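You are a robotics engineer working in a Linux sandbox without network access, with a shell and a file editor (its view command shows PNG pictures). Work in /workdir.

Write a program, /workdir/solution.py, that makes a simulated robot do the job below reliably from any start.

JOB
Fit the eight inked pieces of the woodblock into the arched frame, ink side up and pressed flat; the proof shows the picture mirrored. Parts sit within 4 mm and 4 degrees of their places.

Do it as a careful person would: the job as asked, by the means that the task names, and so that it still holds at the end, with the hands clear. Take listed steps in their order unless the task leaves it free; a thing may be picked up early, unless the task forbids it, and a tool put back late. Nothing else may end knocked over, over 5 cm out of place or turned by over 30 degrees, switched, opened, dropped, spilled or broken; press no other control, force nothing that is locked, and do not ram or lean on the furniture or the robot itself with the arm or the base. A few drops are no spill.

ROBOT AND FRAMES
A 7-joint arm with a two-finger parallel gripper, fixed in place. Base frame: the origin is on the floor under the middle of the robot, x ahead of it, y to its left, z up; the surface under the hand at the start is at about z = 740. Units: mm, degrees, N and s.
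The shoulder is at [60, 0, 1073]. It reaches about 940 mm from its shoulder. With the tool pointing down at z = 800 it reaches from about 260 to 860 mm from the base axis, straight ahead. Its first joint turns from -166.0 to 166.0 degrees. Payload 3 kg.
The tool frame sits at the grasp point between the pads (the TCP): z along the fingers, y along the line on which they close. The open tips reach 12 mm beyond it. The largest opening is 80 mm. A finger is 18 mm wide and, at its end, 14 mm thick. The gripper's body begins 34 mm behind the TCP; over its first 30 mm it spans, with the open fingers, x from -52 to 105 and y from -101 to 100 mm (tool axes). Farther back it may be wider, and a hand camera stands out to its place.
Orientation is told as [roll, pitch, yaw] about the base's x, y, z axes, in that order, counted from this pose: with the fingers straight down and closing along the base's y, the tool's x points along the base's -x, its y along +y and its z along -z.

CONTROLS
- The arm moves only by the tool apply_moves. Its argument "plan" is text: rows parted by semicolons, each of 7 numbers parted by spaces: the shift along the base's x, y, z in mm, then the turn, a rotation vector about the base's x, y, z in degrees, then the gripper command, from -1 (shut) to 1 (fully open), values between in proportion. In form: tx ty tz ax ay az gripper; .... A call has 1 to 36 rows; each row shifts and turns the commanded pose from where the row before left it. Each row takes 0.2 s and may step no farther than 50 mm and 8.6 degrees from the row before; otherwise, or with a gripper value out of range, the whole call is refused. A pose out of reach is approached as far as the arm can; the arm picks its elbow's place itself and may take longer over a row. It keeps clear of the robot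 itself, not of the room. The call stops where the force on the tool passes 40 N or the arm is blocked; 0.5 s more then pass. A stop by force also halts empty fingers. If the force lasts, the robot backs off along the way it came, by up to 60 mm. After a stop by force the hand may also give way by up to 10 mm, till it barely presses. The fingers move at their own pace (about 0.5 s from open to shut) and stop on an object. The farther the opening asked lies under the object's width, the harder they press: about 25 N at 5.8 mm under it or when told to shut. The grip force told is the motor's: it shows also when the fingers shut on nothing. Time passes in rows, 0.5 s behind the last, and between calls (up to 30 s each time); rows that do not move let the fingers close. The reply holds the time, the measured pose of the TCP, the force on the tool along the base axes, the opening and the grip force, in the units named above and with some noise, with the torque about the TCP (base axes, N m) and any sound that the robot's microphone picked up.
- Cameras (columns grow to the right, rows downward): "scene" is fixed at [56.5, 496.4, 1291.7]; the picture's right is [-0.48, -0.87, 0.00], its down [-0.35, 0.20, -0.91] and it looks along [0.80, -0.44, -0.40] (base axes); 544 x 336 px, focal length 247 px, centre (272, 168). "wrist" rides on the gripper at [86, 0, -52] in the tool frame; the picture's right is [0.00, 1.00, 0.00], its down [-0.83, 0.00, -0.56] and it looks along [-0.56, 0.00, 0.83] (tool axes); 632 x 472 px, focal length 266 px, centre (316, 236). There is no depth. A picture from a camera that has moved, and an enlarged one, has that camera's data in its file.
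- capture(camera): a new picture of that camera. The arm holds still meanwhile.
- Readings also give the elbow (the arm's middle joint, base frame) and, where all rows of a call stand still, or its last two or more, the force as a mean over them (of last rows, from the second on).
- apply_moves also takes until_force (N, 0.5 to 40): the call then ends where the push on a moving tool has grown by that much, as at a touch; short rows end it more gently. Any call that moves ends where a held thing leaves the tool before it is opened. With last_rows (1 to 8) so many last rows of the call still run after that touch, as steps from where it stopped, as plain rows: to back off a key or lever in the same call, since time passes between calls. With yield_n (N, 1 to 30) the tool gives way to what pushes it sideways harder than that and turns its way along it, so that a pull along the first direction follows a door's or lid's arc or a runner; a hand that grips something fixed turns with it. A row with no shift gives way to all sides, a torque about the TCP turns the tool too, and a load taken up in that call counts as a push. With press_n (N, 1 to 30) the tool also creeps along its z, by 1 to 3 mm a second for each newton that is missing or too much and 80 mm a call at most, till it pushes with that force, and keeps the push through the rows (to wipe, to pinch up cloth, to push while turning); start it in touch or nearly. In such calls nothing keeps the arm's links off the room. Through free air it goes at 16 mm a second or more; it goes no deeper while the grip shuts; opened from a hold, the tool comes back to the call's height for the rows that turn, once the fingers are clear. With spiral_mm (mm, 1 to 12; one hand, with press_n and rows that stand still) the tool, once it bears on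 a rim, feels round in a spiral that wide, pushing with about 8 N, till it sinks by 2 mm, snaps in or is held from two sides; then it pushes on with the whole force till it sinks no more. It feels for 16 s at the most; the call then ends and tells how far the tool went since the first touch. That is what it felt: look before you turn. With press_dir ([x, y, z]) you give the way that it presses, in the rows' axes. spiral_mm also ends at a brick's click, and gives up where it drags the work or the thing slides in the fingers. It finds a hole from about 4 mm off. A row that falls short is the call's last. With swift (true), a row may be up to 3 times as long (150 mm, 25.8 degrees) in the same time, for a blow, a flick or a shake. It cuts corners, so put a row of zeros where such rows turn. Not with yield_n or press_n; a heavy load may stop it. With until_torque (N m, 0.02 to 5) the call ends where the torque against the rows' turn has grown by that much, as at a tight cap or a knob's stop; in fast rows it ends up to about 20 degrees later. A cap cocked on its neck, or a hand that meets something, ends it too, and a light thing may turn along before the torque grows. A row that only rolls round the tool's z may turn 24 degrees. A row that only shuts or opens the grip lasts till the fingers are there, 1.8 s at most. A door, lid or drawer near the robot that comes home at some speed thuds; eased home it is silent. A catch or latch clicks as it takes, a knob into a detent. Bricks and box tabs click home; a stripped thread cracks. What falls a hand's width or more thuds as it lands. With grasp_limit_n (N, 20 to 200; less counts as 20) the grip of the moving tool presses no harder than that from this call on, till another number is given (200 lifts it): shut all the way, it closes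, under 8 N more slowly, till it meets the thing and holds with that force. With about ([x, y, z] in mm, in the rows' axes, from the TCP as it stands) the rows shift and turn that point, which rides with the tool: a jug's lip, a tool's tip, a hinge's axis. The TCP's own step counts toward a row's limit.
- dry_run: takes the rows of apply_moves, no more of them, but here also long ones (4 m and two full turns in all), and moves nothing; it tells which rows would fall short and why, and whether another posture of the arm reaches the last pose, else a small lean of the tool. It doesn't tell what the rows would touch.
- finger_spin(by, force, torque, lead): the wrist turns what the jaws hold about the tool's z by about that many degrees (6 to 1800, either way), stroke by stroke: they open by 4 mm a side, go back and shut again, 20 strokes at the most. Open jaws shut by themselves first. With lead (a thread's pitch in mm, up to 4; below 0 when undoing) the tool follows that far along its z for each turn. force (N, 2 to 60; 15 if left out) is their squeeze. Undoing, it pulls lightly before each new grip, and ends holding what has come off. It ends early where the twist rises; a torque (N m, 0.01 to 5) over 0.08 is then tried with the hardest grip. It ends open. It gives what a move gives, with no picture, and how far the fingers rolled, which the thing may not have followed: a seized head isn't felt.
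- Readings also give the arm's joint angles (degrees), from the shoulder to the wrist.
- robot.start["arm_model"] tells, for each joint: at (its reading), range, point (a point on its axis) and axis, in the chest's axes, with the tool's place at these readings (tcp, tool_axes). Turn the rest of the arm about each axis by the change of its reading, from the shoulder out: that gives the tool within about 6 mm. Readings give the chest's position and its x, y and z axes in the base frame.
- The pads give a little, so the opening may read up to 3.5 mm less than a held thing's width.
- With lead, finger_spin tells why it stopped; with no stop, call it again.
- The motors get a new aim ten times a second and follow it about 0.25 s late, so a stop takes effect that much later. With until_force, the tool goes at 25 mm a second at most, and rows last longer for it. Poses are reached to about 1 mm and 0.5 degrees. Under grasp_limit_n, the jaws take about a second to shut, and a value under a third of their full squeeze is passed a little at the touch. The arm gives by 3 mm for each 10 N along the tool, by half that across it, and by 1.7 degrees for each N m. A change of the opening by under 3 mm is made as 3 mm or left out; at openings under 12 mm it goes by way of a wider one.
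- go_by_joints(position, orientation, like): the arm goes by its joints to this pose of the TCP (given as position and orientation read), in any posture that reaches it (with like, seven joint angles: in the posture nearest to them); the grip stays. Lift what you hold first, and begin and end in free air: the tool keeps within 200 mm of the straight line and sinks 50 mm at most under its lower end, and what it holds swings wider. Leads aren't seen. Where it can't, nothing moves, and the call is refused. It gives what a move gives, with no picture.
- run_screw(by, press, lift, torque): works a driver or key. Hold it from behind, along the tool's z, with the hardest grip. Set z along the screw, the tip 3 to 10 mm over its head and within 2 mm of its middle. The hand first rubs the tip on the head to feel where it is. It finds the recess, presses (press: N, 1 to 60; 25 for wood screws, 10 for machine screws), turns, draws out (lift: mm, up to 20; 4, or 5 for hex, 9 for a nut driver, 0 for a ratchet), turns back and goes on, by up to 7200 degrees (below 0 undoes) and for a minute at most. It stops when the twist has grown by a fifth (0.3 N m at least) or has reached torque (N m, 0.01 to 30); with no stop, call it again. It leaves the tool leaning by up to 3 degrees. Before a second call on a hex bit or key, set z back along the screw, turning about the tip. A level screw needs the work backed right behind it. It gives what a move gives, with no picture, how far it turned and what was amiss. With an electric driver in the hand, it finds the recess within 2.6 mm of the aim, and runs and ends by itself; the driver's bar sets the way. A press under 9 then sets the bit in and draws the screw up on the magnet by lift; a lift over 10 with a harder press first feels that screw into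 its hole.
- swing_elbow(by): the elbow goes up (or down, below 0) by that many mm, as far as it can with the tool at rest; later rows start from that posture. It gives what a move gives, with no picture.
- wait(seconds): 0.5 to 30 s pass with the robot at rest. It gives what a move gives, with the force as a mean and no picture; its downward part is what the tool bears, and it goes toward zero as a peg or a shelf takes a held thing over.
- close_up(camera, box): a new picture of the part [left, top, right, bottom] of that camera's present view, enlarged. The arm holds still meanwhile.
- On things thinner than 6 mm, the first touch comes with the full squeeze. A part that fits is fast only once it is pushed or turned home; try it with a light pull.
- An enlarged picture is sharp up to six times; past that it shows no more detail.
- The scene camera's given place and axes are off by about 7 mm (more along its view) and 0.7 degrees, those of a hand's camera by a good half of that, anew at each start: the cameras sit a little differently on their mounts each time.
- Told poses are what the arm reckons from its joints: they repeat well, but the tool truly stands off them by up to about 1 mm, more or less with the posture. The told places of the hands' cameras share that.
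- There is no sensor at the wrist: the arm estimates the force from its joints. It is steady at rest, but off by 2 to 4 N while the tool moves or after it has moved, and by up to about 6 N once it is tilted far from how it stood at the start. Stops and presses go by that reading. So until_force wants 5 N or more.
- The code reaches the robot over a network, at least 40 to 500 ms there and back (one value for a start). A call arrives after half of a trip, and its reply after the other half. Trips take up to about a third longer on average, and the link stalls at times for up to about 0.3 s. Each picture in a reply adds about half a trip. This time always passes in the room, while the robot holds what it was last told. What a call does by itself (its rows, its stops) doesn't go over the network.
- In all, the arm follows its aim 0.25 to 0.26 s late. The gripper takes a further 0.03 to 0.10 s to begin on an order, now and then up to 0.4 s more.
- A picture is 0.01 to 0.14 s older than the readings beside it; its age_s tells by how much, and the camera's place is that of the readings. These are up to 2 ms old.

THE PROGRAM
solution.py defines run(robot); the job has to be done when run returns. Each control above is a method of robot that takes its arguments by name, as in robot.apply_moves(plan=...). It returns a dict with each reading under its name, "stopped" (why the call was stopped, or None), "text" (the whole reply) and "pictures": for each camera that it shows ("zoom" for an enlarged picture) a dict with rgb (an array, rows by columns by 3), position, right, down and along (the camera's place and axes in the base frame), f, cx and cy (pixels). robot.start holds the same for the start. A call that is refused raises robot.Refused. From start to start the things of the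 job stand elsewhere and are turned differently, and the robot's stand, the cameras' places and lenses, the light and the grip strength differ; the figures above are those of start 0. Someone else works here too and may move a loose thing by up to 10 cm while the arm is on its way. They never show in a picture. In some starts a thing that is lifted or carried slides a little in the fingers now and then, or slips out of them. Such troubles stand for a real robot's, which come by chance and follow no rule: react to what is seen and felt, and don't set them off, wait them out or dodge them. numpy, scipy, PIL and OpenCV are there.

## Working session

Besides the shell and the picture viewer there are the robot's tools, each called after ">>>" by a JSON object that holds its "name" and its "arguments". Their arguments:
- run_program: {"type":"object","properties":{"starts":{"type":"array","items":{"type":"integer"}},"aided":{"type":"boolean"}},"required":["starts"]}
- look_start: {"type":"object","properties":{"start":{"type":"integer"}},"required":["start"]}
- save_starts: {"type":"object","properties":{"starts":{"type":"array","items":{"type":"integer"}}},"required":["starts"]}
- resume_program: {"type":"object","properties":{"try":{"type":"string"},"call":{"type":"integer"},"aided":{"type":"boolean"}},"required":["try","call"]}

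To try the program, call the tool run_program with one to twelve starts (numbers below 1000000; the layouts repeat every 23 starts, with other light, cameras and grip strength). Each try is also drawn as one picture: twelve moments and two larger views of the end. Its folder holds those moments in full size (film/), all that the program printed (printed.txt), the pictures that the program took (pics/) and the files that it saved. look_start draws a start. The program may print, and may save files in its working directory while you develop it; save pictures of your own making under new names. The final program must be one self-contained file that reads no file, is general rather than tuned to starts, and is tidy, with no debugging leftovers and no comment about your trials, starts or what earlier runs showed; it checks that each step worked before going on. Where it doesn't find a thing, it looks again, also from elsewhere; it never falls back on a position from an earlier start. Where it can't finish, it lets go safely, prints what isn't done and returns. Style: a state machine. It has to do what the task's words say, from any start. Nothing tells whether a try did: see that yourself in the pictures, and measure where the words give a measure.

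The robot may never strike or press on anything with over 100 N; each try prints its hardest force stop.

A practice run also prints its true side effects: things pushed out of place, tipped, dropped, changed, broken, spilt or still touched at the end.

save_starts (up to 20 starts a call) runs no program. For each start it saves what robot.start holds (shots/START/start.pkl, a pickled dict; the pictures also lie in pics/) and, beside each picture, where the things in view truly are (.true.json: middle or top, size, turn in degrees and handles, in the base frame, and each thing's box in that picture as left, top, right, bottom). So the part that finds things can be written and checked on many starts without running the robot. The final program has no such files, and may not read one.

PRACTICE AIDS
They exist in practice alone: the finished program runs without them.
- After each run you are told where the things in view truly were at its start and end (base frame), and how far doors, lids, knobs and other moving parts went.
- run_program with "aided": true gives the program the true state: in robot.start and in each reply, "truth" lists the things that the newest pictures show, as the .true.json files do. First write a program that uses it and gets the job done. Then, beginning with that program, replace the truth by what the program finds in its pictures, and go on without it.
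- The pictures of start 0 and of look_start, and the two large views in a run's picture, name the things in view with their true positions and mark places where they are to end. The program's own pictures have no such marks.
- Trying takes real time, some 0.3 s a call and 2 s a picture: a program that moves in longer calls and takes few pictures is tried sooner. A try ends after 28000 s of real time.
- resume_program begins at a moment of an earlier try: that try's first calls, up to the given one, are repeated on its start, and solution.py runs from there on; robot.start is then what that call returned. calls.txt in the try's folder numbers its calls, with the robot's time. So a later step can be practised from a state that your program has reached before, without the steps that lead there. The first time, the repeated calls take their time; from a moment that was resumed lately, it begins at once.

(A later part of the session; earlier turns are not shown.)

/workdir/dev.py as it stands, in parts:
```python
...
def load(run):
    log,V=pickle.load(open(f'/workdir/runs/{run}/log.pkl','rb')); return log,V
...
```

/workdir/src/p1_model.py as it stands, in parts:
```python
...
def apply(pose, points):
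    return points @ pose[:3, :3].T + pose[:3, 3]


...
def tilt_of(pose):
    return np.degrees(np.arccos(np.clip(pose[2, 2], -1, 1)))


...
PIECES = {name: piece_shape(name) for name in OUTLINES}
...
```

View /workdir/runs/013_start28/film.png

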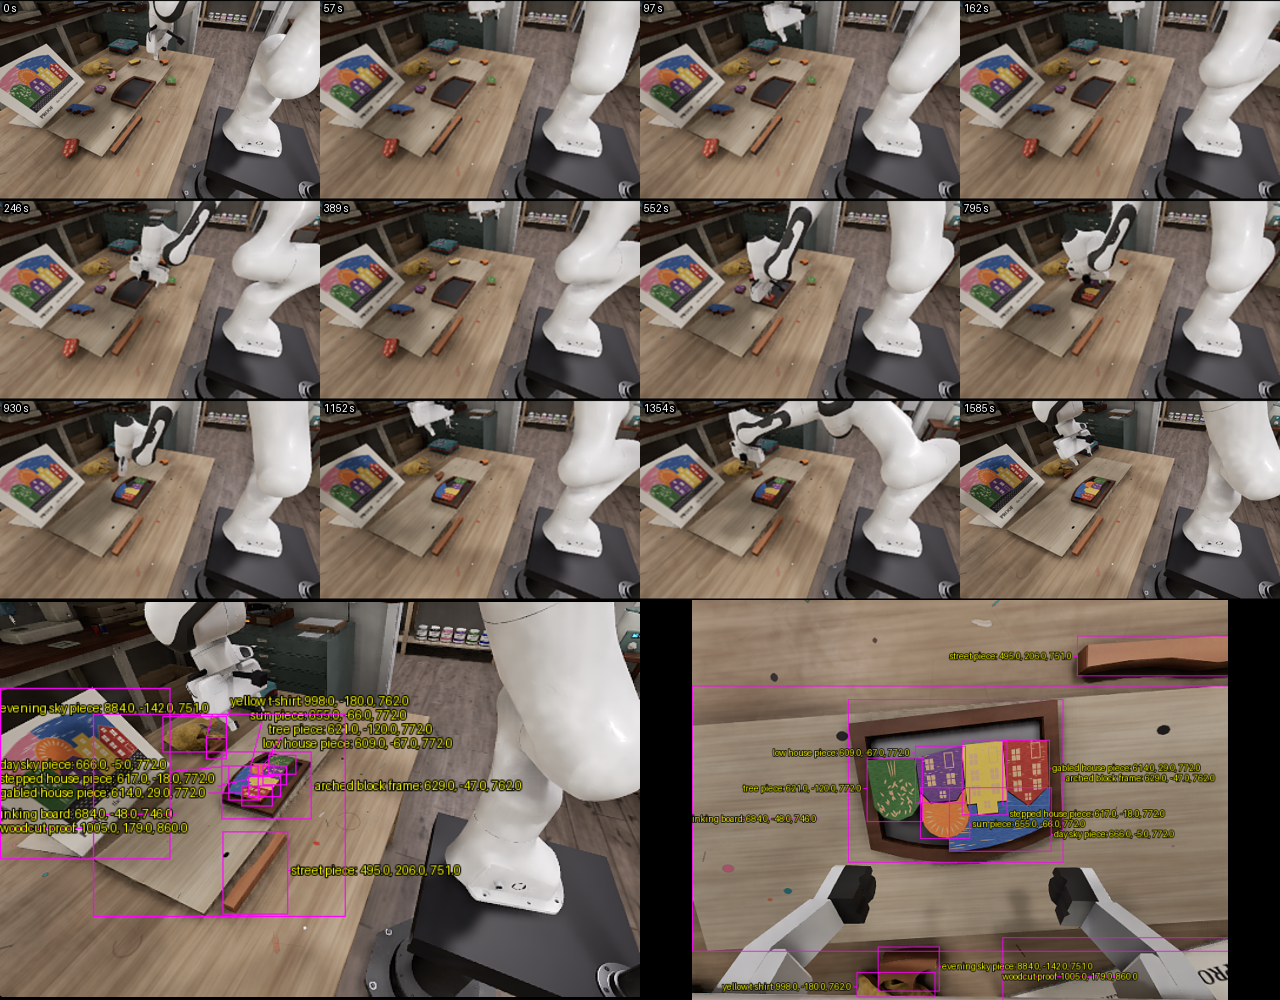

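```bash
cd /workdir && cat > t33.py <<'EOF'
from dev import *
for run in sorted(sum([glob.glob('runs/%s_start*'%r) for r in sys.argv[1:]],[])):
    log,V=load(run[5:]); L=open(run+'/trace.txt').read().split('\n'); import re
    last=None
    for k,l in enumerate(L):
        m=re.match(r'\[\d+\] close_in (.*) -> take #(\d+)',l)
        if m: last=(m.group(1),int(m.group(2)))
        if l.startswith('[') and ' push_over ' in l and '-> find' in l:
            nm,i=last; f=max(V[i]['fits'],key=lambda f:f['match']); t=V[i]['truth'].get(nm+' piece')
            j=min([j for j in range(i+1,len(V)) if V[j]['truth'].get(nm+' piece')!=t]+[len(V)-1]); u=V[j]['truth'].get(nm+' piece')
            sh=PIECES[nm]; c=(sh.outline.min(0)+sh.outline.max(0))/2
            print(run[5:],i,nm[:6],'believed',apply(f['pose'],np.r_[c,-11]).round(),round(tilt_of(f['pose'])),'m%.2f'%f['match'],'true',t['centre'],t['tilt'],t['foot_top_z'],'->',u['centre'],u['tilt'])
EOF
python t33.py 011 012 013 | sed 's/\.0//g'
```

```text
011_start5 30 street believed [499. 199. 758.] 90 m0.95 true [498, 205, 753] 90 [736, 770] -> [470, 207, 753] 90
011_start5 54 street believed [471. 201. 757.] 90 m0.94 true [470, 207, 753] 90 [736, 770] -> [465, 207, 751] 0
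012_start12 43 street believed [531. 286. 769.] 91 m10 true [532, 289, 766] 90 [752, 780] -> [528, 312, 763] 0
013_start24 43 tree believed [ 572. -302.  763.] 179 m0.99 true [572, -302, 763] 180 [752, 774] -> [559, -278, 763] 180
013_start24 56 tree believed [ 559. -278.  763.] 179 m0.93 true [559, -278, 763] 180 [752, 774] -> [546, -251, 763] 180
013_start24 75 tree believed [ 545. -251.  764.] 179 m0.88 true [546, -251, 763] 180 [752, 774] -> [533, -236, 776] 156
013_start24 99 tree believed [ 537. -239.  774.] 157 m0.67 true [533, -236, 776] 156 [750, 801] -> [508, -217, 770] 142
013_start25 349 sun believed [ 534. -161.  764.] 179 m10 true [535, -161, 763] 180 [752, 774] -> [508, -167, 763] 180
013_start25 373 sun believed [ 507. -167.  764.] 180 m10 true [508, -167, 763] 180 [752, 774] -> [481, -172, 763] 180
013_start25 397 sun believed [ 481. -171.  764.] 180 m10 true [481, -172, 763] 180 [752, 774] -> [450, -174, 758] 167
013_start25 451 sun believed [ 415. -152.  752.] 180 m0.96 true [415, -152, 751] 180 [740, 762] -> [439, -167, 751] 180
013_start25 480 sun believed [ 439. -167.  752.] 179 m0.81 true [439, -167, 751] 180 [740, 762] -> [461, -182, 761] 164
013_start25 504 sun believed [ 461. -182.  762.] 164 m0.99 true [461, -182, 761] 164 [739, 782] -> [487, -197, 763] 180
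013_start25 770 sun believed [ 487. -196.  764.] 180 m0.90 true [487, -197, 763] 180 [752, 774] -> [460, -183, 760] 164
013_start25 794 sun believed [ 458. -184.  760.] 163 m0.98 true [460, -183, 760] 164 [739, 781] -> [480, -205, 763] 180
013_start25 817 sun believed [ 479. -206.  763.] 179 m0.98 true [480, -205, 763] 180 [752, 774] -> [457, -187, 759] 163
013_start25 841 sun believed [ 455. -187.  759.] 163 m0.95 true [457, -187, 759] 163 [739, 779] -> [476, -212, 763] 180
013_start25 864 sun believed [ 474. -213.  763.] 179 m0.98 true [476, -212, 763] 180 [752, 774] -> [489, -236, 763] 180
013_start25 889 sun believed [ 488. -237.  763.] 179 m0.94 true [489, -236, 763] 180 [752, 774] -> [504, -260, 763] 180
013_start25 914 sun believed [ 502. -261.  763.] 179 m0.99 true [504, -260, 763] 180 [752, 774] -> [487, -232, 763] 180
013_start25 940 sun believed [ 485. -233.  763.] 179 m0.96 true [487, -232, 763] 180 [752, 774] -> [501, -255, 763] 180
013_start25 1080 sun believed [ 499. -256.  763.] 179 m0.99 true [501, -255, 763] 180 [752, 774] -> [486, -233, 763] 180
013_start25 1106 sun believed [ 484. -234.  763.] 179 m0.99 true [486, -233, 763] 180 [752, 774] -> [500, -256, 763] 180
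013_start25 1127 sun believed [ 498. -257.  763.] 179 m10 true [500, -256, 763] 180 [752, 774] -> [484, -234, 763] 180
013_start25 1155 sun believed [ 482. -235.  763.] 179 m0.99 true [484, -234, 763] 180 [752, 774] -> [498, -257, 763] 180
013_start26 74 tree believed [ 583. -107.  779.] 90 m10 true [583, -107, 779] 90 [752, 805] -> [551, -118, 763] 0
013_start28 33 street believed [499. 206. 760.] 85 m0.95 true [498, 205, 753] 90 [736, 770] -> [495, 206, 751] 180
013_start28 232 evenin believed [ 807. -123.  763.] 179 m10 true [806, -122, 763] 180 [752, 774] -> [783, -137, 763] 180
013_start28 242 evenin believed [ 784. -138.  762.] 178 m10 true [783, -137, 763] 180 [752, 774] -> [763, -151, 763] 180
013_start28 253 evenin believed [ 763. -152.  762.] 178 m0.98 true [763, -151, 763] 180 [752, 774] -> [784, -141, 763] 180
013_start28 263 evenin believed [ 784. -142.  762.] 178 m0.95 true [784, -141, 763] 180 [752, 774] -> [809, -147, 763] 180
013_start28 273 evenin believed [ 810. -148.  762.] 178 m0.93 true [809, -147, 763] 180 [752, 774] -> [836, -150, 763] 180
013_start28 283 evenin believed [ 836. -151.  762.] 178 m0.92 true [836, -150, 763] 180 [752, 774] -> [884, -142, 751] 180
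013_start29 37 gabled believed [588. 300. 763.] 179 m10 true [587, 299, 763] 180 [752, 774] -> [602, 321, 763] 180
013_start29 53 gabled believed [602. 322. 763.] 179 m10 true [602, 321, 763] 180 [752, 774] -> [588, 299, 763] 180
013_start29 68 gabled believed [588. 300. 763.] 179 m10 true [588, 299, 763] 180 [752, 774] -> [602, 321, 763] 180
013_start29 82 gabled believed [603. 322. 763.] 179 m10 true [602, 321, 763] 180 [752, 774] -> [617, 344, 763] 180
013_start29 96 gabled believed [617. 345. 763.] 179 m10 true [617, 344, 763] 180 [752, 774] -> [603, 321, 763] 180
013_start29 110 gabled believed [604. 322. 763.] 179 m10 true [603, 321, 763] 180 [752, 774] -> [618, 344, 763] 180
013_start29 124 gabled believed [618. 345. 763.] 179 m10 true [618, 344, 763] 180 [752, 774] -> [603, 321, 763] 180
013_start29 153 tree believed [498. -89. 763.] 179 m0.97 true [497, -89, 763] 180 [752, 774] -> [493, -122, 763] 180
013_start29 168 tree believed [ 494. -122.  763.] 179 m0.97 true [493, -122, 763] 180 [752, 774] -> [493, -95, 763] 180
013_start29 184 tree believed [494. -94. 763.] 179 m10 true [493, -95, 763] 180 [752, 774] -> [466, -116, 763] 180
013_start29 199 tree believed [ 466. -117.  763.] 179 m0.91 true [466, -116, 763] 180 [752, 774] -> [440, -131, 759] 168
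013_start29 218 tree believed [ 441. -132.  759.] 168 m0.96 true [440, -131, 759] 168 [740, 779] -> [465, -115, 763] 180
013_start29 233 tree believed [ 465. -116.  763.] 179 m0.93 true [465, -115, 763] 180 [752, 774] -> [486, -99, 763] 180
013_start29 248 tree believed [ 486. -100.  763.] 179 m10 true [486, -99, 763] 180 [752, 774] -> [465, -115, 763] 180
013_start29 300 sun believed [639. -34. 778.] 90 m0.96 true [638, -34, 779] 90 [741, 817] -> [677, -37, 763] 0
013_start29 317 gabled believed [604. 321. 763.] 179 m10 true [603, 321, 763] 180 [752, 774] -> [617, 343, 763] 180
013_start29 326 gabled believed [618. 343. 763.] 179 m10 true [617, 343, 763] 180 [752, 774] -> [631, 365, 763] 180
013_start29 336 gabled believed [632. 365. 763.] 179 m10 true [631, 365, 763] 180 [752, 774] -> [616, 343, 763] 180
013_start29 345 gabled believed [617. 342. 763.] 179 m10 true [616, 343, 763] 180 [752, 774] -> [603, 320, 763] 180
013_start29 354 gabled believed [603. 320. 762.] 179 m10 true [603, 320, 763] 180 [752, 774] -> [588, 298, 763] 180
013_start29 363 gabled believed [588. 298. 762.] 179 m10 true [588, 298, 763] 180 [752, 774] -> [607, 325, 763] 180
013_start29 372 gabled believed [607. 324. 763.] 179 m10 true [607, 325, 763] 180 [752, 774] -> [592, 302, 763] 180
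013_start29 381 gabled believed [592. 302. 763.] 179 m10 true [592, 302, 763] 180 [752, 774] -> [577, 280, 763] 180
013_start29 390 tree believed [ 465. -116.  763.] 179 m0.96 true [465, -115, 763] 180 [752, 774] -> [439, -131, 759] 169
013_start29 404 tree believed [ 439. -132.  759.] 168 m0.94 true [439, -131, 759] 169 [740, 779] -> [464, -115, 763] 180
013_start29 413 tree believed [ 464. -115.  763.] 179 m0.93 true [464, -115, 763] 180 [752, 774] -> [484, -99, 763] 180
013_start29 422 tree believed [485. -99. 763.] 179 m0.99 true [484, -99, 763] 180 [752, 774] -> [506, -82, 763] 180
013_start29 431 tree believed [506. -83. 763.] 179 m0.99 true [506, -82, 763] 180 [752, 774] -> [484, -99, 763] 180
013_start29 440 tree believed [ 484. -100.  763.] 179 m0.99 true [484, -99, 763] 180 [752, 774] -> [457, -112, 763] 163
013_start29 449 tree believed [ 457. -113.  762.] 162 m0.94 true [457, -112, 763] 163 [739, 786] -> [480, -93, 763] 180
013_start29 458 tree believed [481. -93. 763.] 179 m10 true [480, -93, 763] 180 [752, 774] -> [454, -105, 762] 164
013_start29 493 gabled believed [577. 280. 763.] 179 m10 true [577, 280, 763] 180 [752, 774] -> [561, 256, 763] 180
013_start33 38 street believed [467.  86. 744.] 90 m0.69 true [463, 84, 751] 180 [740, 762] -> [486, 84, 751] 180
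013_start36 203 sun believed [ 621. -237.  778.] 90 m0.96 true [620, -236, 779] 90 [747, 811] -> [655, -246, 763] 0
```

```bash
cd /workdir; ls; wc -l src/*.py; cat build.py; cat ed.py; cat dev.py; cat ev.py
```

```text
all.pkl
base.py
build.py
cal.pkl
cal12.pkl
design.py
dev.py
ed.py
ev.py
pics
poses.pkl
runs
shots
show_truth.py
solution.py
src
src_v1
src_v2
start0
street_mean.npy
t1.py
t10.py
t11.py
t12.py
t13.py
t14.py
t15.py
t16.py
t17.py
t18.py
t19.py
t2.py
t20.py
t21.py
t22.py
t23.py
t24.py
t25.py
t26.py
t27.py
t28.py
t29.py
t3.py
t30.py
t31.py
t32.py
t33.py
t4.py
t5.py
t6.py
t7.py
t8.py
t9.py
test_drop.py
v
vw.py
vz.py
  263 src/p1_model.py
  266 src/p2_fit.py
  155 src/p3_find.py
  141 src/p4_arm.py
  102 src/p5_grasp.py
  661 src/p6_job.py
   83 src/z_debug.py
 1671 total
import glob,sys
src=''.join(open(f).read().rstrip('\n')+'\n\n\n' for f in sorted(glob.glob('/workdir/src/p[1-9]_*.py'))).rstrip('\n')+'\n'
if 'final' not in sys.argv:
    src+="STATES_DEBUG='find_frame feel_floor calibrate find_pieces choose approach close_in take carry align lower let_go check press recover nudge drag put_back set_aside push_over turn_over'.split()\n"+open('/workdir/src/z_debug.py').read()
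    for a in sys.argv[1:]: src+='\n'+open(a).read()
open('/workdir/solution.py','w').write(src); compile(src,'s','exec'); print(len(src.splitlines()),'lines')
def sub(f,a,b):
    f='/workdir/src/'+f; s=open(f).read(); assert s.count(a)==1,(f,s.count(a),a); open(f,'w').write(s.replace(a,b))
def between(f,a,z,b):
    f='/workdir/src/'+f; s=open(f).read(); assert s.count(a)==1,(f,s.count(a),a); i=s.index(a); j=s.index(z,i+len(a)) if z else len(s); open(f,'w').write(s[:i]+b+s[j:])
import sys,pickle,glob,time
for f in sorted(glob.glob('/workdir/src/p[1-9]_*.py')): exec(compile(open(f).read(),f,'exec'))
np.set_printoptions(precision=2,suppress=True,linewidth=200)
R0=np.diag([-1.,1.,-1.])
MOUNT0=pose_of([86,0,-52],np.array([[0,1,0],[-.827,0,-.5622],[-.5622,0,.827]]).T)
def mkview(pose,pic,mount=MOUNT0):
    Rc=Rotation.from_matrix(np.c_[pic['right'],pic['down'],pic['along']]).as_matrix()
    return View(pic,pose_of(pose['position'],Rc@MOUNT0[:3,:3].T),mount,pose['gripper_width'])
def truth_pose(t):
    n=t['name']; sh=FRAME if 'frame' in n else PIECES[n[:-6]]
    c=(sh.outline.min(0)+sh.outline.max(0))/2
    return pose_of(t['centre'],turn(UP,t['yaw']))@pose_of([-c[0],-c[1],sh.height/2])
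def draw(view,items,scale=1,gain=1.2,solids=()):
    im=cv2.resize(np.clip(view.rgb[:,:,::-1]*gain,0,255).astype('u1'),None,fx=scale,fy=scale,interpolation=cv2.INTER_CUBIC)
    for sh,pose in items:
        pr=EdgeProbe(view,sh,pose,solids)
        if not len(pr.points): continue
        off,found=pr.by_gradient(2.5)
        for p,o,f,mm in zip(pr.pixels,off,found,view.mm_per_px(pr.points)):
            cv2.circle(im,tuple(np.round((p+.5)*scale-.5).astype(int)),max(1,int(scale*.6)),(0,255,0) if f and abs(o)<max(.8,.25/mm) else (255,0,255),-1)
    return im
def sheet(l,n,name,size=None):
    l=[cv2.resize(i,size,interpolation=cv2.INTER_AREA) if size else i for i in l]
    while len(l)%n: l.append(np.zeros_like(l[0]))
    cv2.imwrite('/workdir/v/'+name,np.vstack([np.hstack(l[i:i+n]) for i in range(0,len(l),n)]))
def scatter(sets,xr,yr,size=600):
    im=np.full((size,size,3),255,'u1')
    f=lambda x,y:(int((x-xr[0])/(xr[1]-xr[0])*size),int(size-(y-yr[0])/(yr[1]-yr[0])*size))
    for t in np.arange(-3,6,.5):
        cv2.line(im,f(t,yr[0]),f(t,yr[1]),(200,200,200) if t else (0,0,0)); cv2.line(im,f(xr[0],t),f(xr[1],t),(200,200,200) if t else (0,0,0))
    for pts,c in sets:
        for x,y in pts: cv2.circle(im,f(x,y),2,c,-1)
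    return im
BGR={'street':(0,0,0),'gabled house':(0,0,255),'tree':(0,160,0),'stepped house':(0,210,210),'low house':(160,0,120),'day sky':(255,80,0),'evening sky':(200,120,255),'sun':(0,140,255),'side':(20,60,110),'wood':(200,200,0)}
def load(run):
    log,V=pickle.load(open(f'/workdir/runs/{run}/log.pkl','rb')); return log,V
def view_of(d):
    pic=dict(d['pic'],rgb=cv2.imdecode(d['jpg'],1))
    return View(pic,d['tool'],d['fits'][-1]['mount'] if d['fits'] else d['mount'],d['opening'])
def draw_probes(view,placed,solids=(),im=None,scale=1.5,gain=1.2):
    if im is None: im=cv2.resize(np.clip(view.rgb[:,:,::-1]*gain,0,255).astype('u1'),None,fx=scale,fy=scale,interpolation=cv2.INTER_CUBIC)
    for i,(sh,pose) in enumerate(placed):
        pr=EdgeProbe(view,sh,pose,[*solids,*placed[:i],*placed[i+1:]])
        if not len(pr.points): continue
        off,found=pr.by_gradient(2.5)
        for p,o,f,mm in zip(pr.pixels,off,found,view.mm_per_px(pr.points)):
            cv2.circle(im,tuple(np.round((p+.5)*scale-.5).astype(int)),1,(0,255,0) if f and abs(o)<max(.8,.25/mm) else (255,0,255) if f else (255,255,0),-1)
    return im
def show(d,scale=1.5,only=None):
    v=view_of(d); best={}
    for f in d['fits']:
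        if f['match']>=best.get(f['parts'][0][0],{'match':-1})['match']: best[f['parts'][0][0]]=f
    im=draw_probes(v,[],scale=scale)
    for k,f in best.items():
        if only and k!=only: continue
        draw_probes(v,[(SHAPES[n],f['pose']@p) for n,p in f['parts']],[(SHAPES[n],p) for n,p in f['solids']],im,scale)
    return im
from dev import *
# python ev.py RUN: events and the last true state of each try
for run in sorted(glob.glob('runs/%s_start*'%sys.argv[1]),key=lambda s:int(s.split('start')[1])):
    t=open(run+'/trace.txt').read().strip().split('\n')
    print(run[5:],t[-2][:60],'|',t[-1][7:int(sys.argv[2]) if len(sys.argv)>2 else 700])
```

```bash
cd /workdir; cat src/p1_model.py | cut -c1-200; cat src/p2_fit.py
```

```text
"""Fits the eight inked pieces of the woodblock into their arched frame.

The hand camera finds the frame and the pieces by their outlines. Each piece is
taken near its top, measured again in the fingers, lowered into its place,
pressed flat and checked. Units: mm, degrees, N. Poses are 4 x 4 matrices in the
robot's base frame.
"""
import itertools
from dataclasses import dataclass

import cv2
import numpy as np
from scipy import ndimage, optimize, spatial
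from scipy.spatial.transform import Rotation

# ------------------------------------------------------------------ the block

# The block as seen from its ink side (the proof, mirrored), counter-clockwise.
ARCH = [(x, 142 - 22 * (x / 100) ** 2) for x in range(100, -101, -25)]
DISC = [(20 + 28 * np.cos(a), 96 + 28 * np.sin(a)) for a in np.linspace(0, np.pi, 9)]
BORDER = [(-100, 0), (100, 0), *ARCH]
OUTLINES = {
    "street": [(-100, 0), (100, 0), (100, 26), (46, 29), (-6, 21), (-52, 21), (-100, 25)],
    "gabled house": [(-100, 25), (-52, 21), (-52, 76), (-76, 97), (-100, 76)],
    "tree": [(46, 29), (100, 26), (100, 80), (91, 93), (75, 99), (58, 94), (46, 80)],
    "stepped house": [(-52, 21), (-6, 21), (-6, 88), (-17, 88), (-17, 101), (-41, 101),
                      (-41, 88), (-52, 88)],
    "low house": [(-6, 21), (46, 29), (46, 66), (35, 81), (5, 81), (-6, 66)],
    "day sky": [(-100, 77.8), (-97.94, 77.8), (-76, 97), (-54.06, 77.8), (-52, 77.8), (-52, 88),
                (-41, 88), (-41, 101), (-17, 101), (-17, 88), (-6, 88), *DISC[:3:-1],
                (20, 140.9), *ARCH[4:]],
    "evening sky": [(46.33, 82.6), (48.23, 82.6), (58, 94), (75, 99), (91, 93), (98.2, 82.6),
                    (100, 82.6), *ARCH[:4], (20, 140.9), *DISC[4::-1]],
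    "sun": [(-6, 68.7), (-4.02, 68.7), (5, 81), (35, 81), (44.02, 68.7), (46, 68.7), (46, 80),
            *DISC, (-6, 88)],
}
# The street's dark ink hardly stands out from its walls, but the light dashes cut into it do.
DASH_PITCH = 10
DASHES = {"street": [(x + 5 * (row % 2), y) for row, y in enumerate((3.85, 8.85, 13.85, 17.85))
                     for x in range(-95, 95, DASH_PITCH)]}
PLAY = 0.3              # each part is cut this far back from the lines above
THICKNESS = 22.0
CHAMFER = 1.5           # round the pieces' undersides and the frame's mouth
MOUTH_DEPTH = 5.0
RIM_WIDTH = 18.0
FRAME_HEIGHT = 20.0
POCKET_DEPTH = 10.6

# ------------------------------------------------------------------- geometry

UP = np.array([0.0, 0.0, 1.0])


def unit(v):
    return v / np.maximum(np.linalg.norm(v, axis=-1, keepdims=True), 1e-12)


def pose_of(position=(0, 0, 0), rotation=np.eye(3)):
    pose = np.eye(4)
    pose[:3, :3], pose[:3, 3] = rotation, position
    return pose


def turn(axis, degrees):
    return Rotation.from_rotvec(unit(np.asarray(axis, float)) * degrees, degrees=True).as_matrix()


def inverse(pose):
    return pose_of(-pose[:3, :3].T @ pose[:3, 3], pose[:3, :3].T)


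def apply(pose, points):
    return points @ pose[:3, :3].T + pose[:3, 3]


def shifted(pose, by):
    return pose_of(pose[:3, 3] + by, pose[:3, :3])


def step_between(a, b):
    """The shift and the rotation vector (degrees) that lead from pose a to pose b."""
    spin = Rotation.from_matrix(b[:3, :3] @ a[:3, :3].T).as_rotvec(degrees=True)
    return np.r_[b[:3, 3] - a[:3, 3], spin]


def stepped(pose, step):
    spin = Rotation.from_rotvec(step[3:], degrees=True).as_matrix()
    return pose_of(pose[:3, 3] + step[:3], spin @ pose[:3, :3])


def distance(a, b):
    """How far two poses lie apart: (mm, degrees)."""
    step = step_between(a, b)
    return np.linalg.norm(step[:3]), np.linalg.norm(step[3:])


def tilt_of(pose):
    return np.degrees(np.arccos(np.clip(pose[2, 2], -1, 1)))


def heading_of(pose):
    return np.degrees(np.arctan2(pose[1, 0] - pose[0, 1], pose[0, 0] + pose[1, 1]))


def levelled(pose, z):
    return pose_of([*pose[:2, 3], z], turn(UP, heading_of(pose)))


def wrapped(degrees, lowest=-180.0):
    return (degrees - lowest) % 360 + lowest


def at_height(points, z):
    return np.column_stack([points, np.broadcast_to(z, len(points))])


def edge_normals(polygon):
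    along = unit(np.roll(polygon, -1, 0) - polygon)
    return np.column_stack([along[:, 1], -along[:, 0]])


def grown(polygon, by):
    after = edge_normals(polygon)
    before = np.roll(after, 1, 0)
    return polygon + by * (before + after) / (1 + (before * after).sum(1))[:, None]


def along_outline(polygon, spacing, margin=0.0):
    """Evenly spread points of a polygon's outline, with their outward normals."""
    points, normals = [], []
    for a, b, normal in zip(polygon, np.roll(polygon, -1, 0), edge_normals(polygon)):
        length = np.linalg.norm(b - a)
        if length > 2 * margin:
            s = np.linspace(margin, length - margin, int(length / spacing) + 2) / length
            points.append(a + s[:, None] * (b - a))
            normals.append(np.tile(normal, (len(s), 1)))
    return np.vstack(points), np.vstack(normals)


def cross2(a, b):
    return a[..., 0] * b[..., 1] - a[..., 1] * b[..., 0]


def signed_distance(polygon, points):
    """Distance of points from a polygon's outline, negative inside."""
    edge = np.roll(polygon, -1, 0) - polygon
    rel = points[:, None] - polygon
    s = np.clip((rel * edge).sum(2) / (edge * edge).sum(1), 0, 1)
    gap = np.linalg.norm(rel - s[..., None] * edge, axis=2).min(1)
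    spans = (rel[..., 1] >= 0) != (rel[..., 1] >= edge[:, 1])
    crossings = (spans & ((cross2(edge, rel) > 0) == (edge[:, 1] > 0))).sum(1)
    return np.where(crossings % 2 == 1, -gap, gap)


def moments_of(shape):
    """Area, centroid and covariance of a polygon or of a mask."""
    m = cv2.moments(shape.astype(np.float32))
    covariance = np.array([[m["mu20"], m["mu11"]], [m["mu11"], m["mu02"]]]) / m["m00"]
    return m["m00"], np.array([m["m10"], m["m01"]]) / m["m00"], covariance


class Prism:
    """A polygon, perhaps with a hole, that reaches from z = -height up to z = 0."""

    def __init__(self, outline, height, hole=None):
        self.outline, self.height, self.hole = np.asarray(outline, float), height, hole
        self.radius = np.linalg.norm(self.outline, axis=1).max()
        self.corners = np.vstack([at_height(self.outline, z) for z in (0, -height)])

    def plan_distance(self, points):
        gap = signed_distance(self.outline, points)
        return gap if self.hole is None else np.maximum(gap, -signed_distance(self.hole, points))

    def clearance(self, points):
        """About how far points lie from the solid, negative inside."""
        above = np.maximum(points[:, 2], -self.height - points[:, 2])
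        return np.maximum(self.plan_distance(points[:, :2]), above)

    def hides(self, eye, points):
        """Which lines of sight from the eye to the points pass through the solid."""
        ray = points - eye
        dz = np.where(abs(ray[:, 2]) < 1e-9, 1e-9, ray[:, 2])
        t = np.sort([-eye[2] / dz, (-self.height - eye[2]) / dz], axis=0)
        first, last = np.maximum(t[0], 0), np.minimum(t[1], 1 - 1 / np.linalg.norm(ray, axis=1))
        start = eye[:2] + ray[:, :2] * first[:, None]
        span = (ray[:, :2] * (last - first)[:, None])[:, None]
        hidden = self.plan_distance(start) < 0
        for loop in (self.outline, self.hole):
            if loop is not None:
                edge, rel = np.roll(loop, -1, 0) - loop, loop - start[:, None]
                det = cross2(span, edge) + 1e-12
                a, b = cross2(rel, edge) / det, cross2(rel, span) / det
                hidden |= ((a > 0) & (a < 1) & (b > 0) & (b < 1)).any(1)
        return hidden & (last > first)


OUTLINE, CREASE = 1, 2      # an edge shows as one or the other: one of its faces is seen, or both


class Shape(Prism):
    """A prism with sample points on the edges that a camera can find.

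    Each point has the normals of the two faces that meet there, and says in which
    guise it serves a rough fit (by colours) and a fine one (by sharp changes).
    """

    def __init__(self, outline, height, hole=None):
        super().__init__(outline, height, hole)
        self.points, self.tangents, self.face_a, self.face_b, self.dashes = np.zeros((5, 0, 3))
        self.rough, self.fine = np.zeros((2, 0), int)

    def add_edges(self, points, tangents, face_a, face_b, rough=0, fine=OUTLINE):
        for name, rows in (("points", points), ("tangents", tangents),
                           ("face_a", face_a), ("face_b", face_b)):
            rows = np.broadcast_to(rows, points.shape)
            setattr(self, name, np.vstack([getattr(self, name), rows]))
        self.rough = np.r_[self.rough, np.full(len(points), rough)]
        self.fine = np.r_[self.fine, np.full(len(points), fine)]

    def add_ring(self, polygon, z, face_a, face_b, spacing, **guises):
        """An edge round a polygon; the faces' normals are given as (outward, upward)."""
        points, normals = along_outline(polygon, spacing, margin=1.2)
        faces = [unit(at_height(normals * out, up)) for out, up in (face_a, face_b)]
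        self.add_edges(at_height(points, z), np.cross(UP, at_height(normals, 0)), *faces, **guises)


def piece_shape(name):
    """The shape of a piece about the centroid of its ink face, and its home in the frame."""
    outline = grown(np.array(OUTLINES[name], float), -PLAY)
    centre = moments_of(outline)[1]
    shape = Shape(outline - centre, THICKNESS)
    shape.add_ring(shape.outline, 0, (0, 1), (1, 0), 1.5,
                   rough=OUTLINE | CREASE, fine=OUTLINE | CREASE)
    shape.add_ring(shape.outline, CHAMFER - THICKNESS, (1, 0), (1, -1), 4)
    shape.add_ring(grown(shape.outline, -CHAMFER), -THICKNESS, (1, -1), (0, -1), 4)
    normals = at_height(edge_normals(shape.outline), 0)
    heights = np.linspace(4 - THICKNESS, -2, 5)
    for corner, before, after in zip(shape.outline, np.roll(normals, 1, 0), normals):
        if cross2(before, after) > 0:
            shape.add_edges(at_height(np.tile(corner, (5, 1)), heights), UP, before, after)
    shape.dashes = at_height(np.reshape(DASHES.get(name, ()), (-1, 2)) - centre, 0)
    shape.home = pose_of([*(centre - FRAME_MIDDLE), THICKNESS - POCKET_DEPTH])
    return shape


def frame_shape():
    """The shape of the frame about its middle at the rim's height."""
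    border = np.array(BORDER, float) - FRAME_MIDDLE
    wall, slope = grown(border, PLAY), (-MOUTH_DEPTH, CHAMFER)
    shape = Shape(grown(border, RIM_WIDTH), FRAME_HEIGHT, hole=grown(wall, CHAMFER))
    shape.add_ring(shape.outline, 0, (0, 1), (1, 0), 3, rough=OUTLINE, fine=OUTLINE | CREASE)
    shape.add_ring(shape.outline, -FRAME_HEIGHT, (1, 0), (0, -1), 3, rough=OUTLINE)
    shape.add_ring(shape.hole, 0, (0, 1), slope, 3, rough=OUTLINE, fine=OUTLINE | CREASE)
    shape.add_ring(wall, -MOUTH_DEPTH, slope, (-1, 0), 3, rough=OUTLINE)
    # The floor mirrors the walls, which blurs its edge.
    shape.add_ring(wall, -POCKET_DEPTH, (0, 1), (-1, 0), 3, rough=CREASE, fine=0)
    return shape


FRAME_MIDDLE = np.array([0.0, 71.0])
FRAME = frame_shape()
PIECES = {name: piece_shape(name) for name in OUTLINES}
SHAPES = {"frame": FRAME, **PIECES}
# ------------------------------------------------------- pictures and fitting

FINGER_WIDTH, FINGER_TIP = 18.0, 12.0
PALM = -34.0            # the gripper's body begins here on the tool's z
POINT_WEIGHT = 0.1      # neighbouring points of an edge err alike, so each counts for little

# How far a thing is likely to lie from where it is expected, see fit().
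FREE = (15, 15, 15, 10, 10, 10)
LEVEL = (5, 5, 0.3, 0.1, 0.1, 3)
NEAR = (5, 5, 5, 3, 3, 3)


def hand_solids(tool, opening):
    """The fingers and the palm, a little enlarged, as (prism, pose) pairs."""
    finger = np.array([(-1, 14), (-1, -14), (8, -45), (42, -45), (38, -28), (18, -6), (16, 14)])
    finger = finger + (opening / 2, 0)
    sideways = np.array([[0, 0, 1], [1, 0, 0], [0, 1, 0]])
    solids = [(Prism(finger * (side, 1), 26), tool @ pose_of([13, 0, 0], sideways))
              for side in (1, -1)]
    palm = Prism([(-52, -101), (34, -101), (34, 101), (-52, 101)], 60)
    return solids + [(palm, tool @ pose_of([0, 0, PALM + 3]))]


def log_colour(rgb):
    """Redness, yellowness and brightness, each as a logarithm."""
    r, g, b = np.moveaxis(np.log(np.maximum(rgb, 0) + 8), -1, 0)
    return np.stack([r - g, g - b, (r + g + b) / 3], -1)


class View:
    """A picture of the hand camera, with the pose of the tool that took it."""

    def __init__(self, picture, tool, mount, opening):
        self.rgb = np.asarray(picture["rgb"], np.float32)
        self.f = picture["f"]
        self.centre = np.array([picture["cx"], picture["cy"]]) - 0.5
        self.size = np.array(self.rgb.shape[1::-1])
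        self.tool, self.mount = tool, mount
        self.hand = hand_solids(tool, opening)

    @property
    def pose(self):
        return self.tool @ self.mount

    @property
    def eye(self):
        return self.pose[:3, 3]

    def project(self, points):
        local = apply(inverse(self.pose), points)
        return local[..., :2] / np.maximum(local[..., 2:], 1) * self.f + self.centre

    def rays(self, pixels):
        return unit(at_height((pixels - self.centre) / self.f, 1)) @ self.pose[:3, :3].T

    def planes(self, pixels, along):
        """The normals of the planes through the eye and lines of the picture."""
        return unit(np.cross(self.rays(pixels), self.rays(pixels + along)))

    def mm_per_px(self, points):
        return apply(inverse(self.pose), points)[..., 2] / self.f

    def tolerance(self, points):
        """How many pixels beside these points their images may lie."""
        return np.maximum(0.8, 0.35 / self.mm_per_px(points))

    def facing(self, pose):
        """The cosine of the angle under which the top of a thing in this pose is seen."""
        return pose[:3, 2] @ unit(self.eye - pose[:3, 3])

    def sample(self, pixels, image=None):
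        image = self.rgb if image is None else image
        return cv2.remap(image, pixels.astype(np.float32), None, cv2.INTER_LINEAR,
                         borderMode=cv2.BORDER_REPLICATE)

    def sees(self, points, solids=()):
        pixels = self.project(points)
        seen = ((pixels > 3) & (pixels < self.size - 4)).all(1)
        for solid, pose in (*self.hand, *solids):
            back = inverse(pose)
            seen[seen] = ~solid.hides(apply(back, self.eye), apply(back, points[seen]))
        return seen


class EdgeProbe:
    """The edge points of a shape that a view shows, each with a search line across it."""

    def __init__(self, view, shape, pose, solids, rough=False):
        rotation = pose[:3, :3]
        points = apply(pose, shape.points)
        sight = unit(view.eye - points)
        a, b = ((faces @ rotation.T * sight).sum(1) for faces in (shape.face_a, shape.face_b))
        guise = np.where(a * b < 0, OUTLINE, np.where(np.minimum(a, b) > 0, CREASE, 0))
        use = guise & (shape.rough if rough and view.facing(pose) > 0.15 else shape.fine) > 0
        self.wanted = use.sum()
        use[use] = view.sees(points[use], [(shape, pose), *solids])
        self.view, self.points, self.rough = view, points[use], rough
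        self.trust = np.where((guise & shape.rough)[use] > 0, 1.0, 0.4)
        self.telling = (guise & (shape.rough | OUTLINE))[use] > 0       # the others may not show
        self.pixels = view.project(self.points)
        self.along, outward = (view.project(self.points + 0.2 * way[use] @ rotation.T) - self.pixels
                               for way in (shape.tangents, shape.face_b))
        self.along = unit(self.along)
        self.across = self.along[:, ::-1] * (1, -1)
        self.across *= np.where((outward * self.across).sum(1) < 0, -1, 1)[:, None]

    def profiles(self, offsets):
        line = self.pixels[:, None] + self.across[:, None] * offsets[:, None]
        return np.mean([self.view.sample(line + self.along[:, None] * s) for s in (-1, 0, 1)], 0)

    def by_colours(self, reach):
        """Where each line passes from the shape's colours to those around it."""
        s = np.linspace(-1.5, 1.5, 37)
        offsets = s * reach
        cells = (log_colour(self.profiles(offsets)) + (1.0, 1.0, -2)) * (11, 11, 7)
        cells = np.ravel_multi_index(np.moveaxis(cells.astype(int), -1, 0), (28,) * 3, mode="clip")
        shares = []
        for weight in (np.clip(-s, 0, 1), np.clip(s, 0, 1)):
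            counts = np.bincount(cells.ravel(), np.tile(weight, len(cells)), 28 ** 3)
            shares.append(ndimage.gaussian_filter(counts.reshape((28,) * 3), 0.7).ravel()[cells])
        inside = (shares[0] - shares[1]) / (shares[0] + shares[1] + 1e-6)
        gain = ndimage.correlate1d(inside, np.r_[np.ones(6), 0, -np.ones(6)] / 12, axis=1)
        best = (gain - 0.1 * s ** 2)[:, 6:-6].argmax(1) + 6
        return offsets[best], gain[np.arange(len(best)), best] > 0.25

    def by_gradient(self, reach):
        """Where the sharpest change of colour lies on each line, to a fraction of a pixel."""
        offsets = np.arange(-reach - 3, reach + 3.01, 0.5)
        profiles = self.profiles(offsets)
        slope = np.linalg.norm(ndimage.gaussian_filter1d(profiles, 1.4, 1, order=1), axis=2) * 2
        left, middle, right = slope[:, 4:-6], slope[:, 5:-5], slope[:, 6:-4]
        offsets = offsets[5:-5]
        peaks = np.where((middle >= left) & (middle > right), middle, 0)
        best = (peaks * np.exp(-0.5 * (offsets / reach) ** 2)).argmax(1)
        pick = np.arange(len(best)), best
        bend = np.minimum(left[pick] - 2 * middle[pick] + right[pick], -1e-6)
        found = peaks[pick] > 1.5 + 0.025 * profiles.mean((1, 2))
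        return offsets[best] + np.where(found, 0.25 * (left[pick] - right[pick]) / bend, 0), found

    def clues(self, reach):
        """Rows of (point, normal of a plane through the eye in which it is seen, trust)."""
        offsets, found = (self.by_colours if self.rough else self.by_gradient)(reach)
        planes = self.view.planes(self.pixels + self.across * offsets[:, None], self.along)
        return np.column_stack([self.points, planes, self.trust])[found]

    def hits(self):
        """Which of the points that must show lie where the picture has them."""
        offsets, found = self.by_gradient(2.5)
        return (found & (abs(offsets) < self.view.tolerance(self.points)))[self.telling]


class DashProbe:
    """The dashes in a shape's ink that a view shows, and the light spot that lies nearest each."""

    WORTH = 12          # of a dash, in edge points
    PATCH = np.mgrid[-4.5:4.6:0.5, -2:2.1:0.25, :1].reshape(3, -1).T

    def __init__(self, view, shape, pose, solids):
        dashes = shape.dashes[view.sees(apply(pose, shape.dashes), solids)
                              & (view.facing(pose) > 0.4)]
        self.view, self.points, self.wanted = view, apply(pose, dashes), 0
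        if len(dashes):
            light = view.sample(view.project(apply(pose, dashes[:, None] + self.PATCH))).mean(2)
            ground, peak = np.percentile(light, (40, 100), axis=1, keepdims=True)
            weight = np.maximum(light - 0.6 * ground - 0.4 * peak, 1e-6)
            spots = dashes + weight @ self.PATCH / weight.sum(1, keepdims=True)
            self.pixels = view.project(apply(pose, spots))
            self.found = (peak > 1.4 * ground + 5)[:, 0] & ((weight > 0.01).mean(1) < 0.35)

    def clues(self, _):
        return np.vstack([np.column_stack([self.points, self.view.planes(self.pixels, way),
                                           np.full(len(self.points), self.WORTH)])[self.found]
                          for way in np.eye(2)])

    def hits(self):
        miss = np.linalg.norm(self.pixels - self.view.project(self.points), axis=1)
        return np.repeat(self.found & (miss < self.view.tolerance(self.points)), self.WORTH)


@dataclass
class Fit:
    pose: np.ndarray
    match: float = 0.0      # the share of the visible edges and dashes that the picture bears out
    seen: float = 0.0       # the share of the edges that nothing hides

    def good(self, match=0.7, seen=0.3):
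        return self.match >= match and self.seen >= seen


def best_of(fits):
    return max(fits, key=lambda found: found.match)


def probes_of(parts, pose, view, solids, rough=False):
    placed, probes = [(shape, pose @ offset) for shape, offset in parts], []
    for i, (shape, at) in enumerate(placed):
        others = [*solids, *placed[:i], *placed[i + 1:]]
        probes.append(EdgeProbe(view, shape, at, others, rough))
        if len(shape.dashes) and not rough:
            probes.append(DashProbe(view, shape, at, others))
    return probes


def judge(parts, pose, view, solids=()):
    """How well a view bears out a rigid group of (shape, relative pose) parts in a pose."""
    probes = probes_of(parts, pose, view, solids)
    hits = [hit for probe in probes if len(probe.points) for hit in probe.hits()]
    shown, wanted = np.sum([(len(probe.points), probe.wanted) for probe in probes if probe.wanted]
                           + [(0, 1)], axis=0)
    return Fit(pose, sum(hits) / max(len(hits), 1), shown / wanted)


def counted_off(shape, pose, view, solids):
    """The pose, or that one dash further either way if the ends of the rows speak for it."""
    def support(shift):
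        probe = DashProbe(view, shape, pose @ pose_of([shift, 0, 0]), solids)
        hits = probe.hits()[::probe.WORTH] if len(probe.points) else np.zeros(0)
        return (2 * hits - 1).sum() - 2.5 * bool(shift)

    return pose @ pose_of([max((0, -DASH_PITCH, DASH_PITCH), key=support), 0, 0])


def fit(parts, pose, view, give, slack, solids=(), anchor=None):
    """Lays a rigid group of (shape, relative pose) parts on what a view shows.

    The pose may be off by slack mm at first. give tells how far it is likely to lie
    from the anchor pose: mm along the base's axes, and degrees about them.
    """
    anchor = pose if anchor is None else anchor
    stiffness = np.diag(1 / np.square(give))
    slack_px = slack * view.f / np.linalg.norm(pose[:3, 3] - view.eye)
    rough = [r for r in slack_px * np.array([1, 1, 0.7, 0.5, 0.35, 0.25, 0.15]) if r > 2.5]
    for stage, reach in enumerate(rough + [2.5, 2.0, 1.5]):
        is_rough = stage < len(rough)
        clues = [probe.clues(reach) for probe in probes_of(parts, pose, view, solids, is_rough)
                 if len(probe.points) > 5]
        if sum(map(len, clues)) < 15:
            return Fit(pose)
        points, normals, trust = np.hsplit(np.vstack(clues), (3, 6))
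        local = apply(inverse(pose), points)
        noise = view.mm_per_px(points) * reach * (0.3 if is_rough else 0.2)
        for _ in range(5):
            points = apply(pose, local)
            miss = (normals * (points - view.eye)).sum(1)
            weight = POINT_WEIGHT * trust[:, 0] / (noise ** 2 + miss ** 2)
            slope = np.hstack([normals, np.radians(np.cross(points - pose[:3, 3], normals))])
            pull = stiffness @ step_between(pose, anchor) - slope.T @ (weight * miss)
            pose = stepped(pose, np.linalg.solve(slope.T * weight @ slope + stiffness, pull))
    if len(parts[0][0].dashes):
        pose = counted_off(parts[0][0], pose, view, solids)
    return judge(parts, pose, view, solids)


def best_fit(parts, pose, view, solids=(), give=FREE):
    """The best of some fits that begin at a pose, or a little nearer to the eye or farther."""
    sight, best = unit(pose[:3, 3] - view.eye), Fit(pose)
    for slack, depth in ((2, 0), (0, 0), (4, 0), (4, -7), (4, 7), (7, 0)):
        found = fit(parts, shifted(pose, depth * sight), view, give, slack, solids, anchor=pose)
        best = best_of([best, found])
        if best.match > 0.88:
            break
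    return best


def alone(shape):
    return [(shape, np.eye(4))]
```

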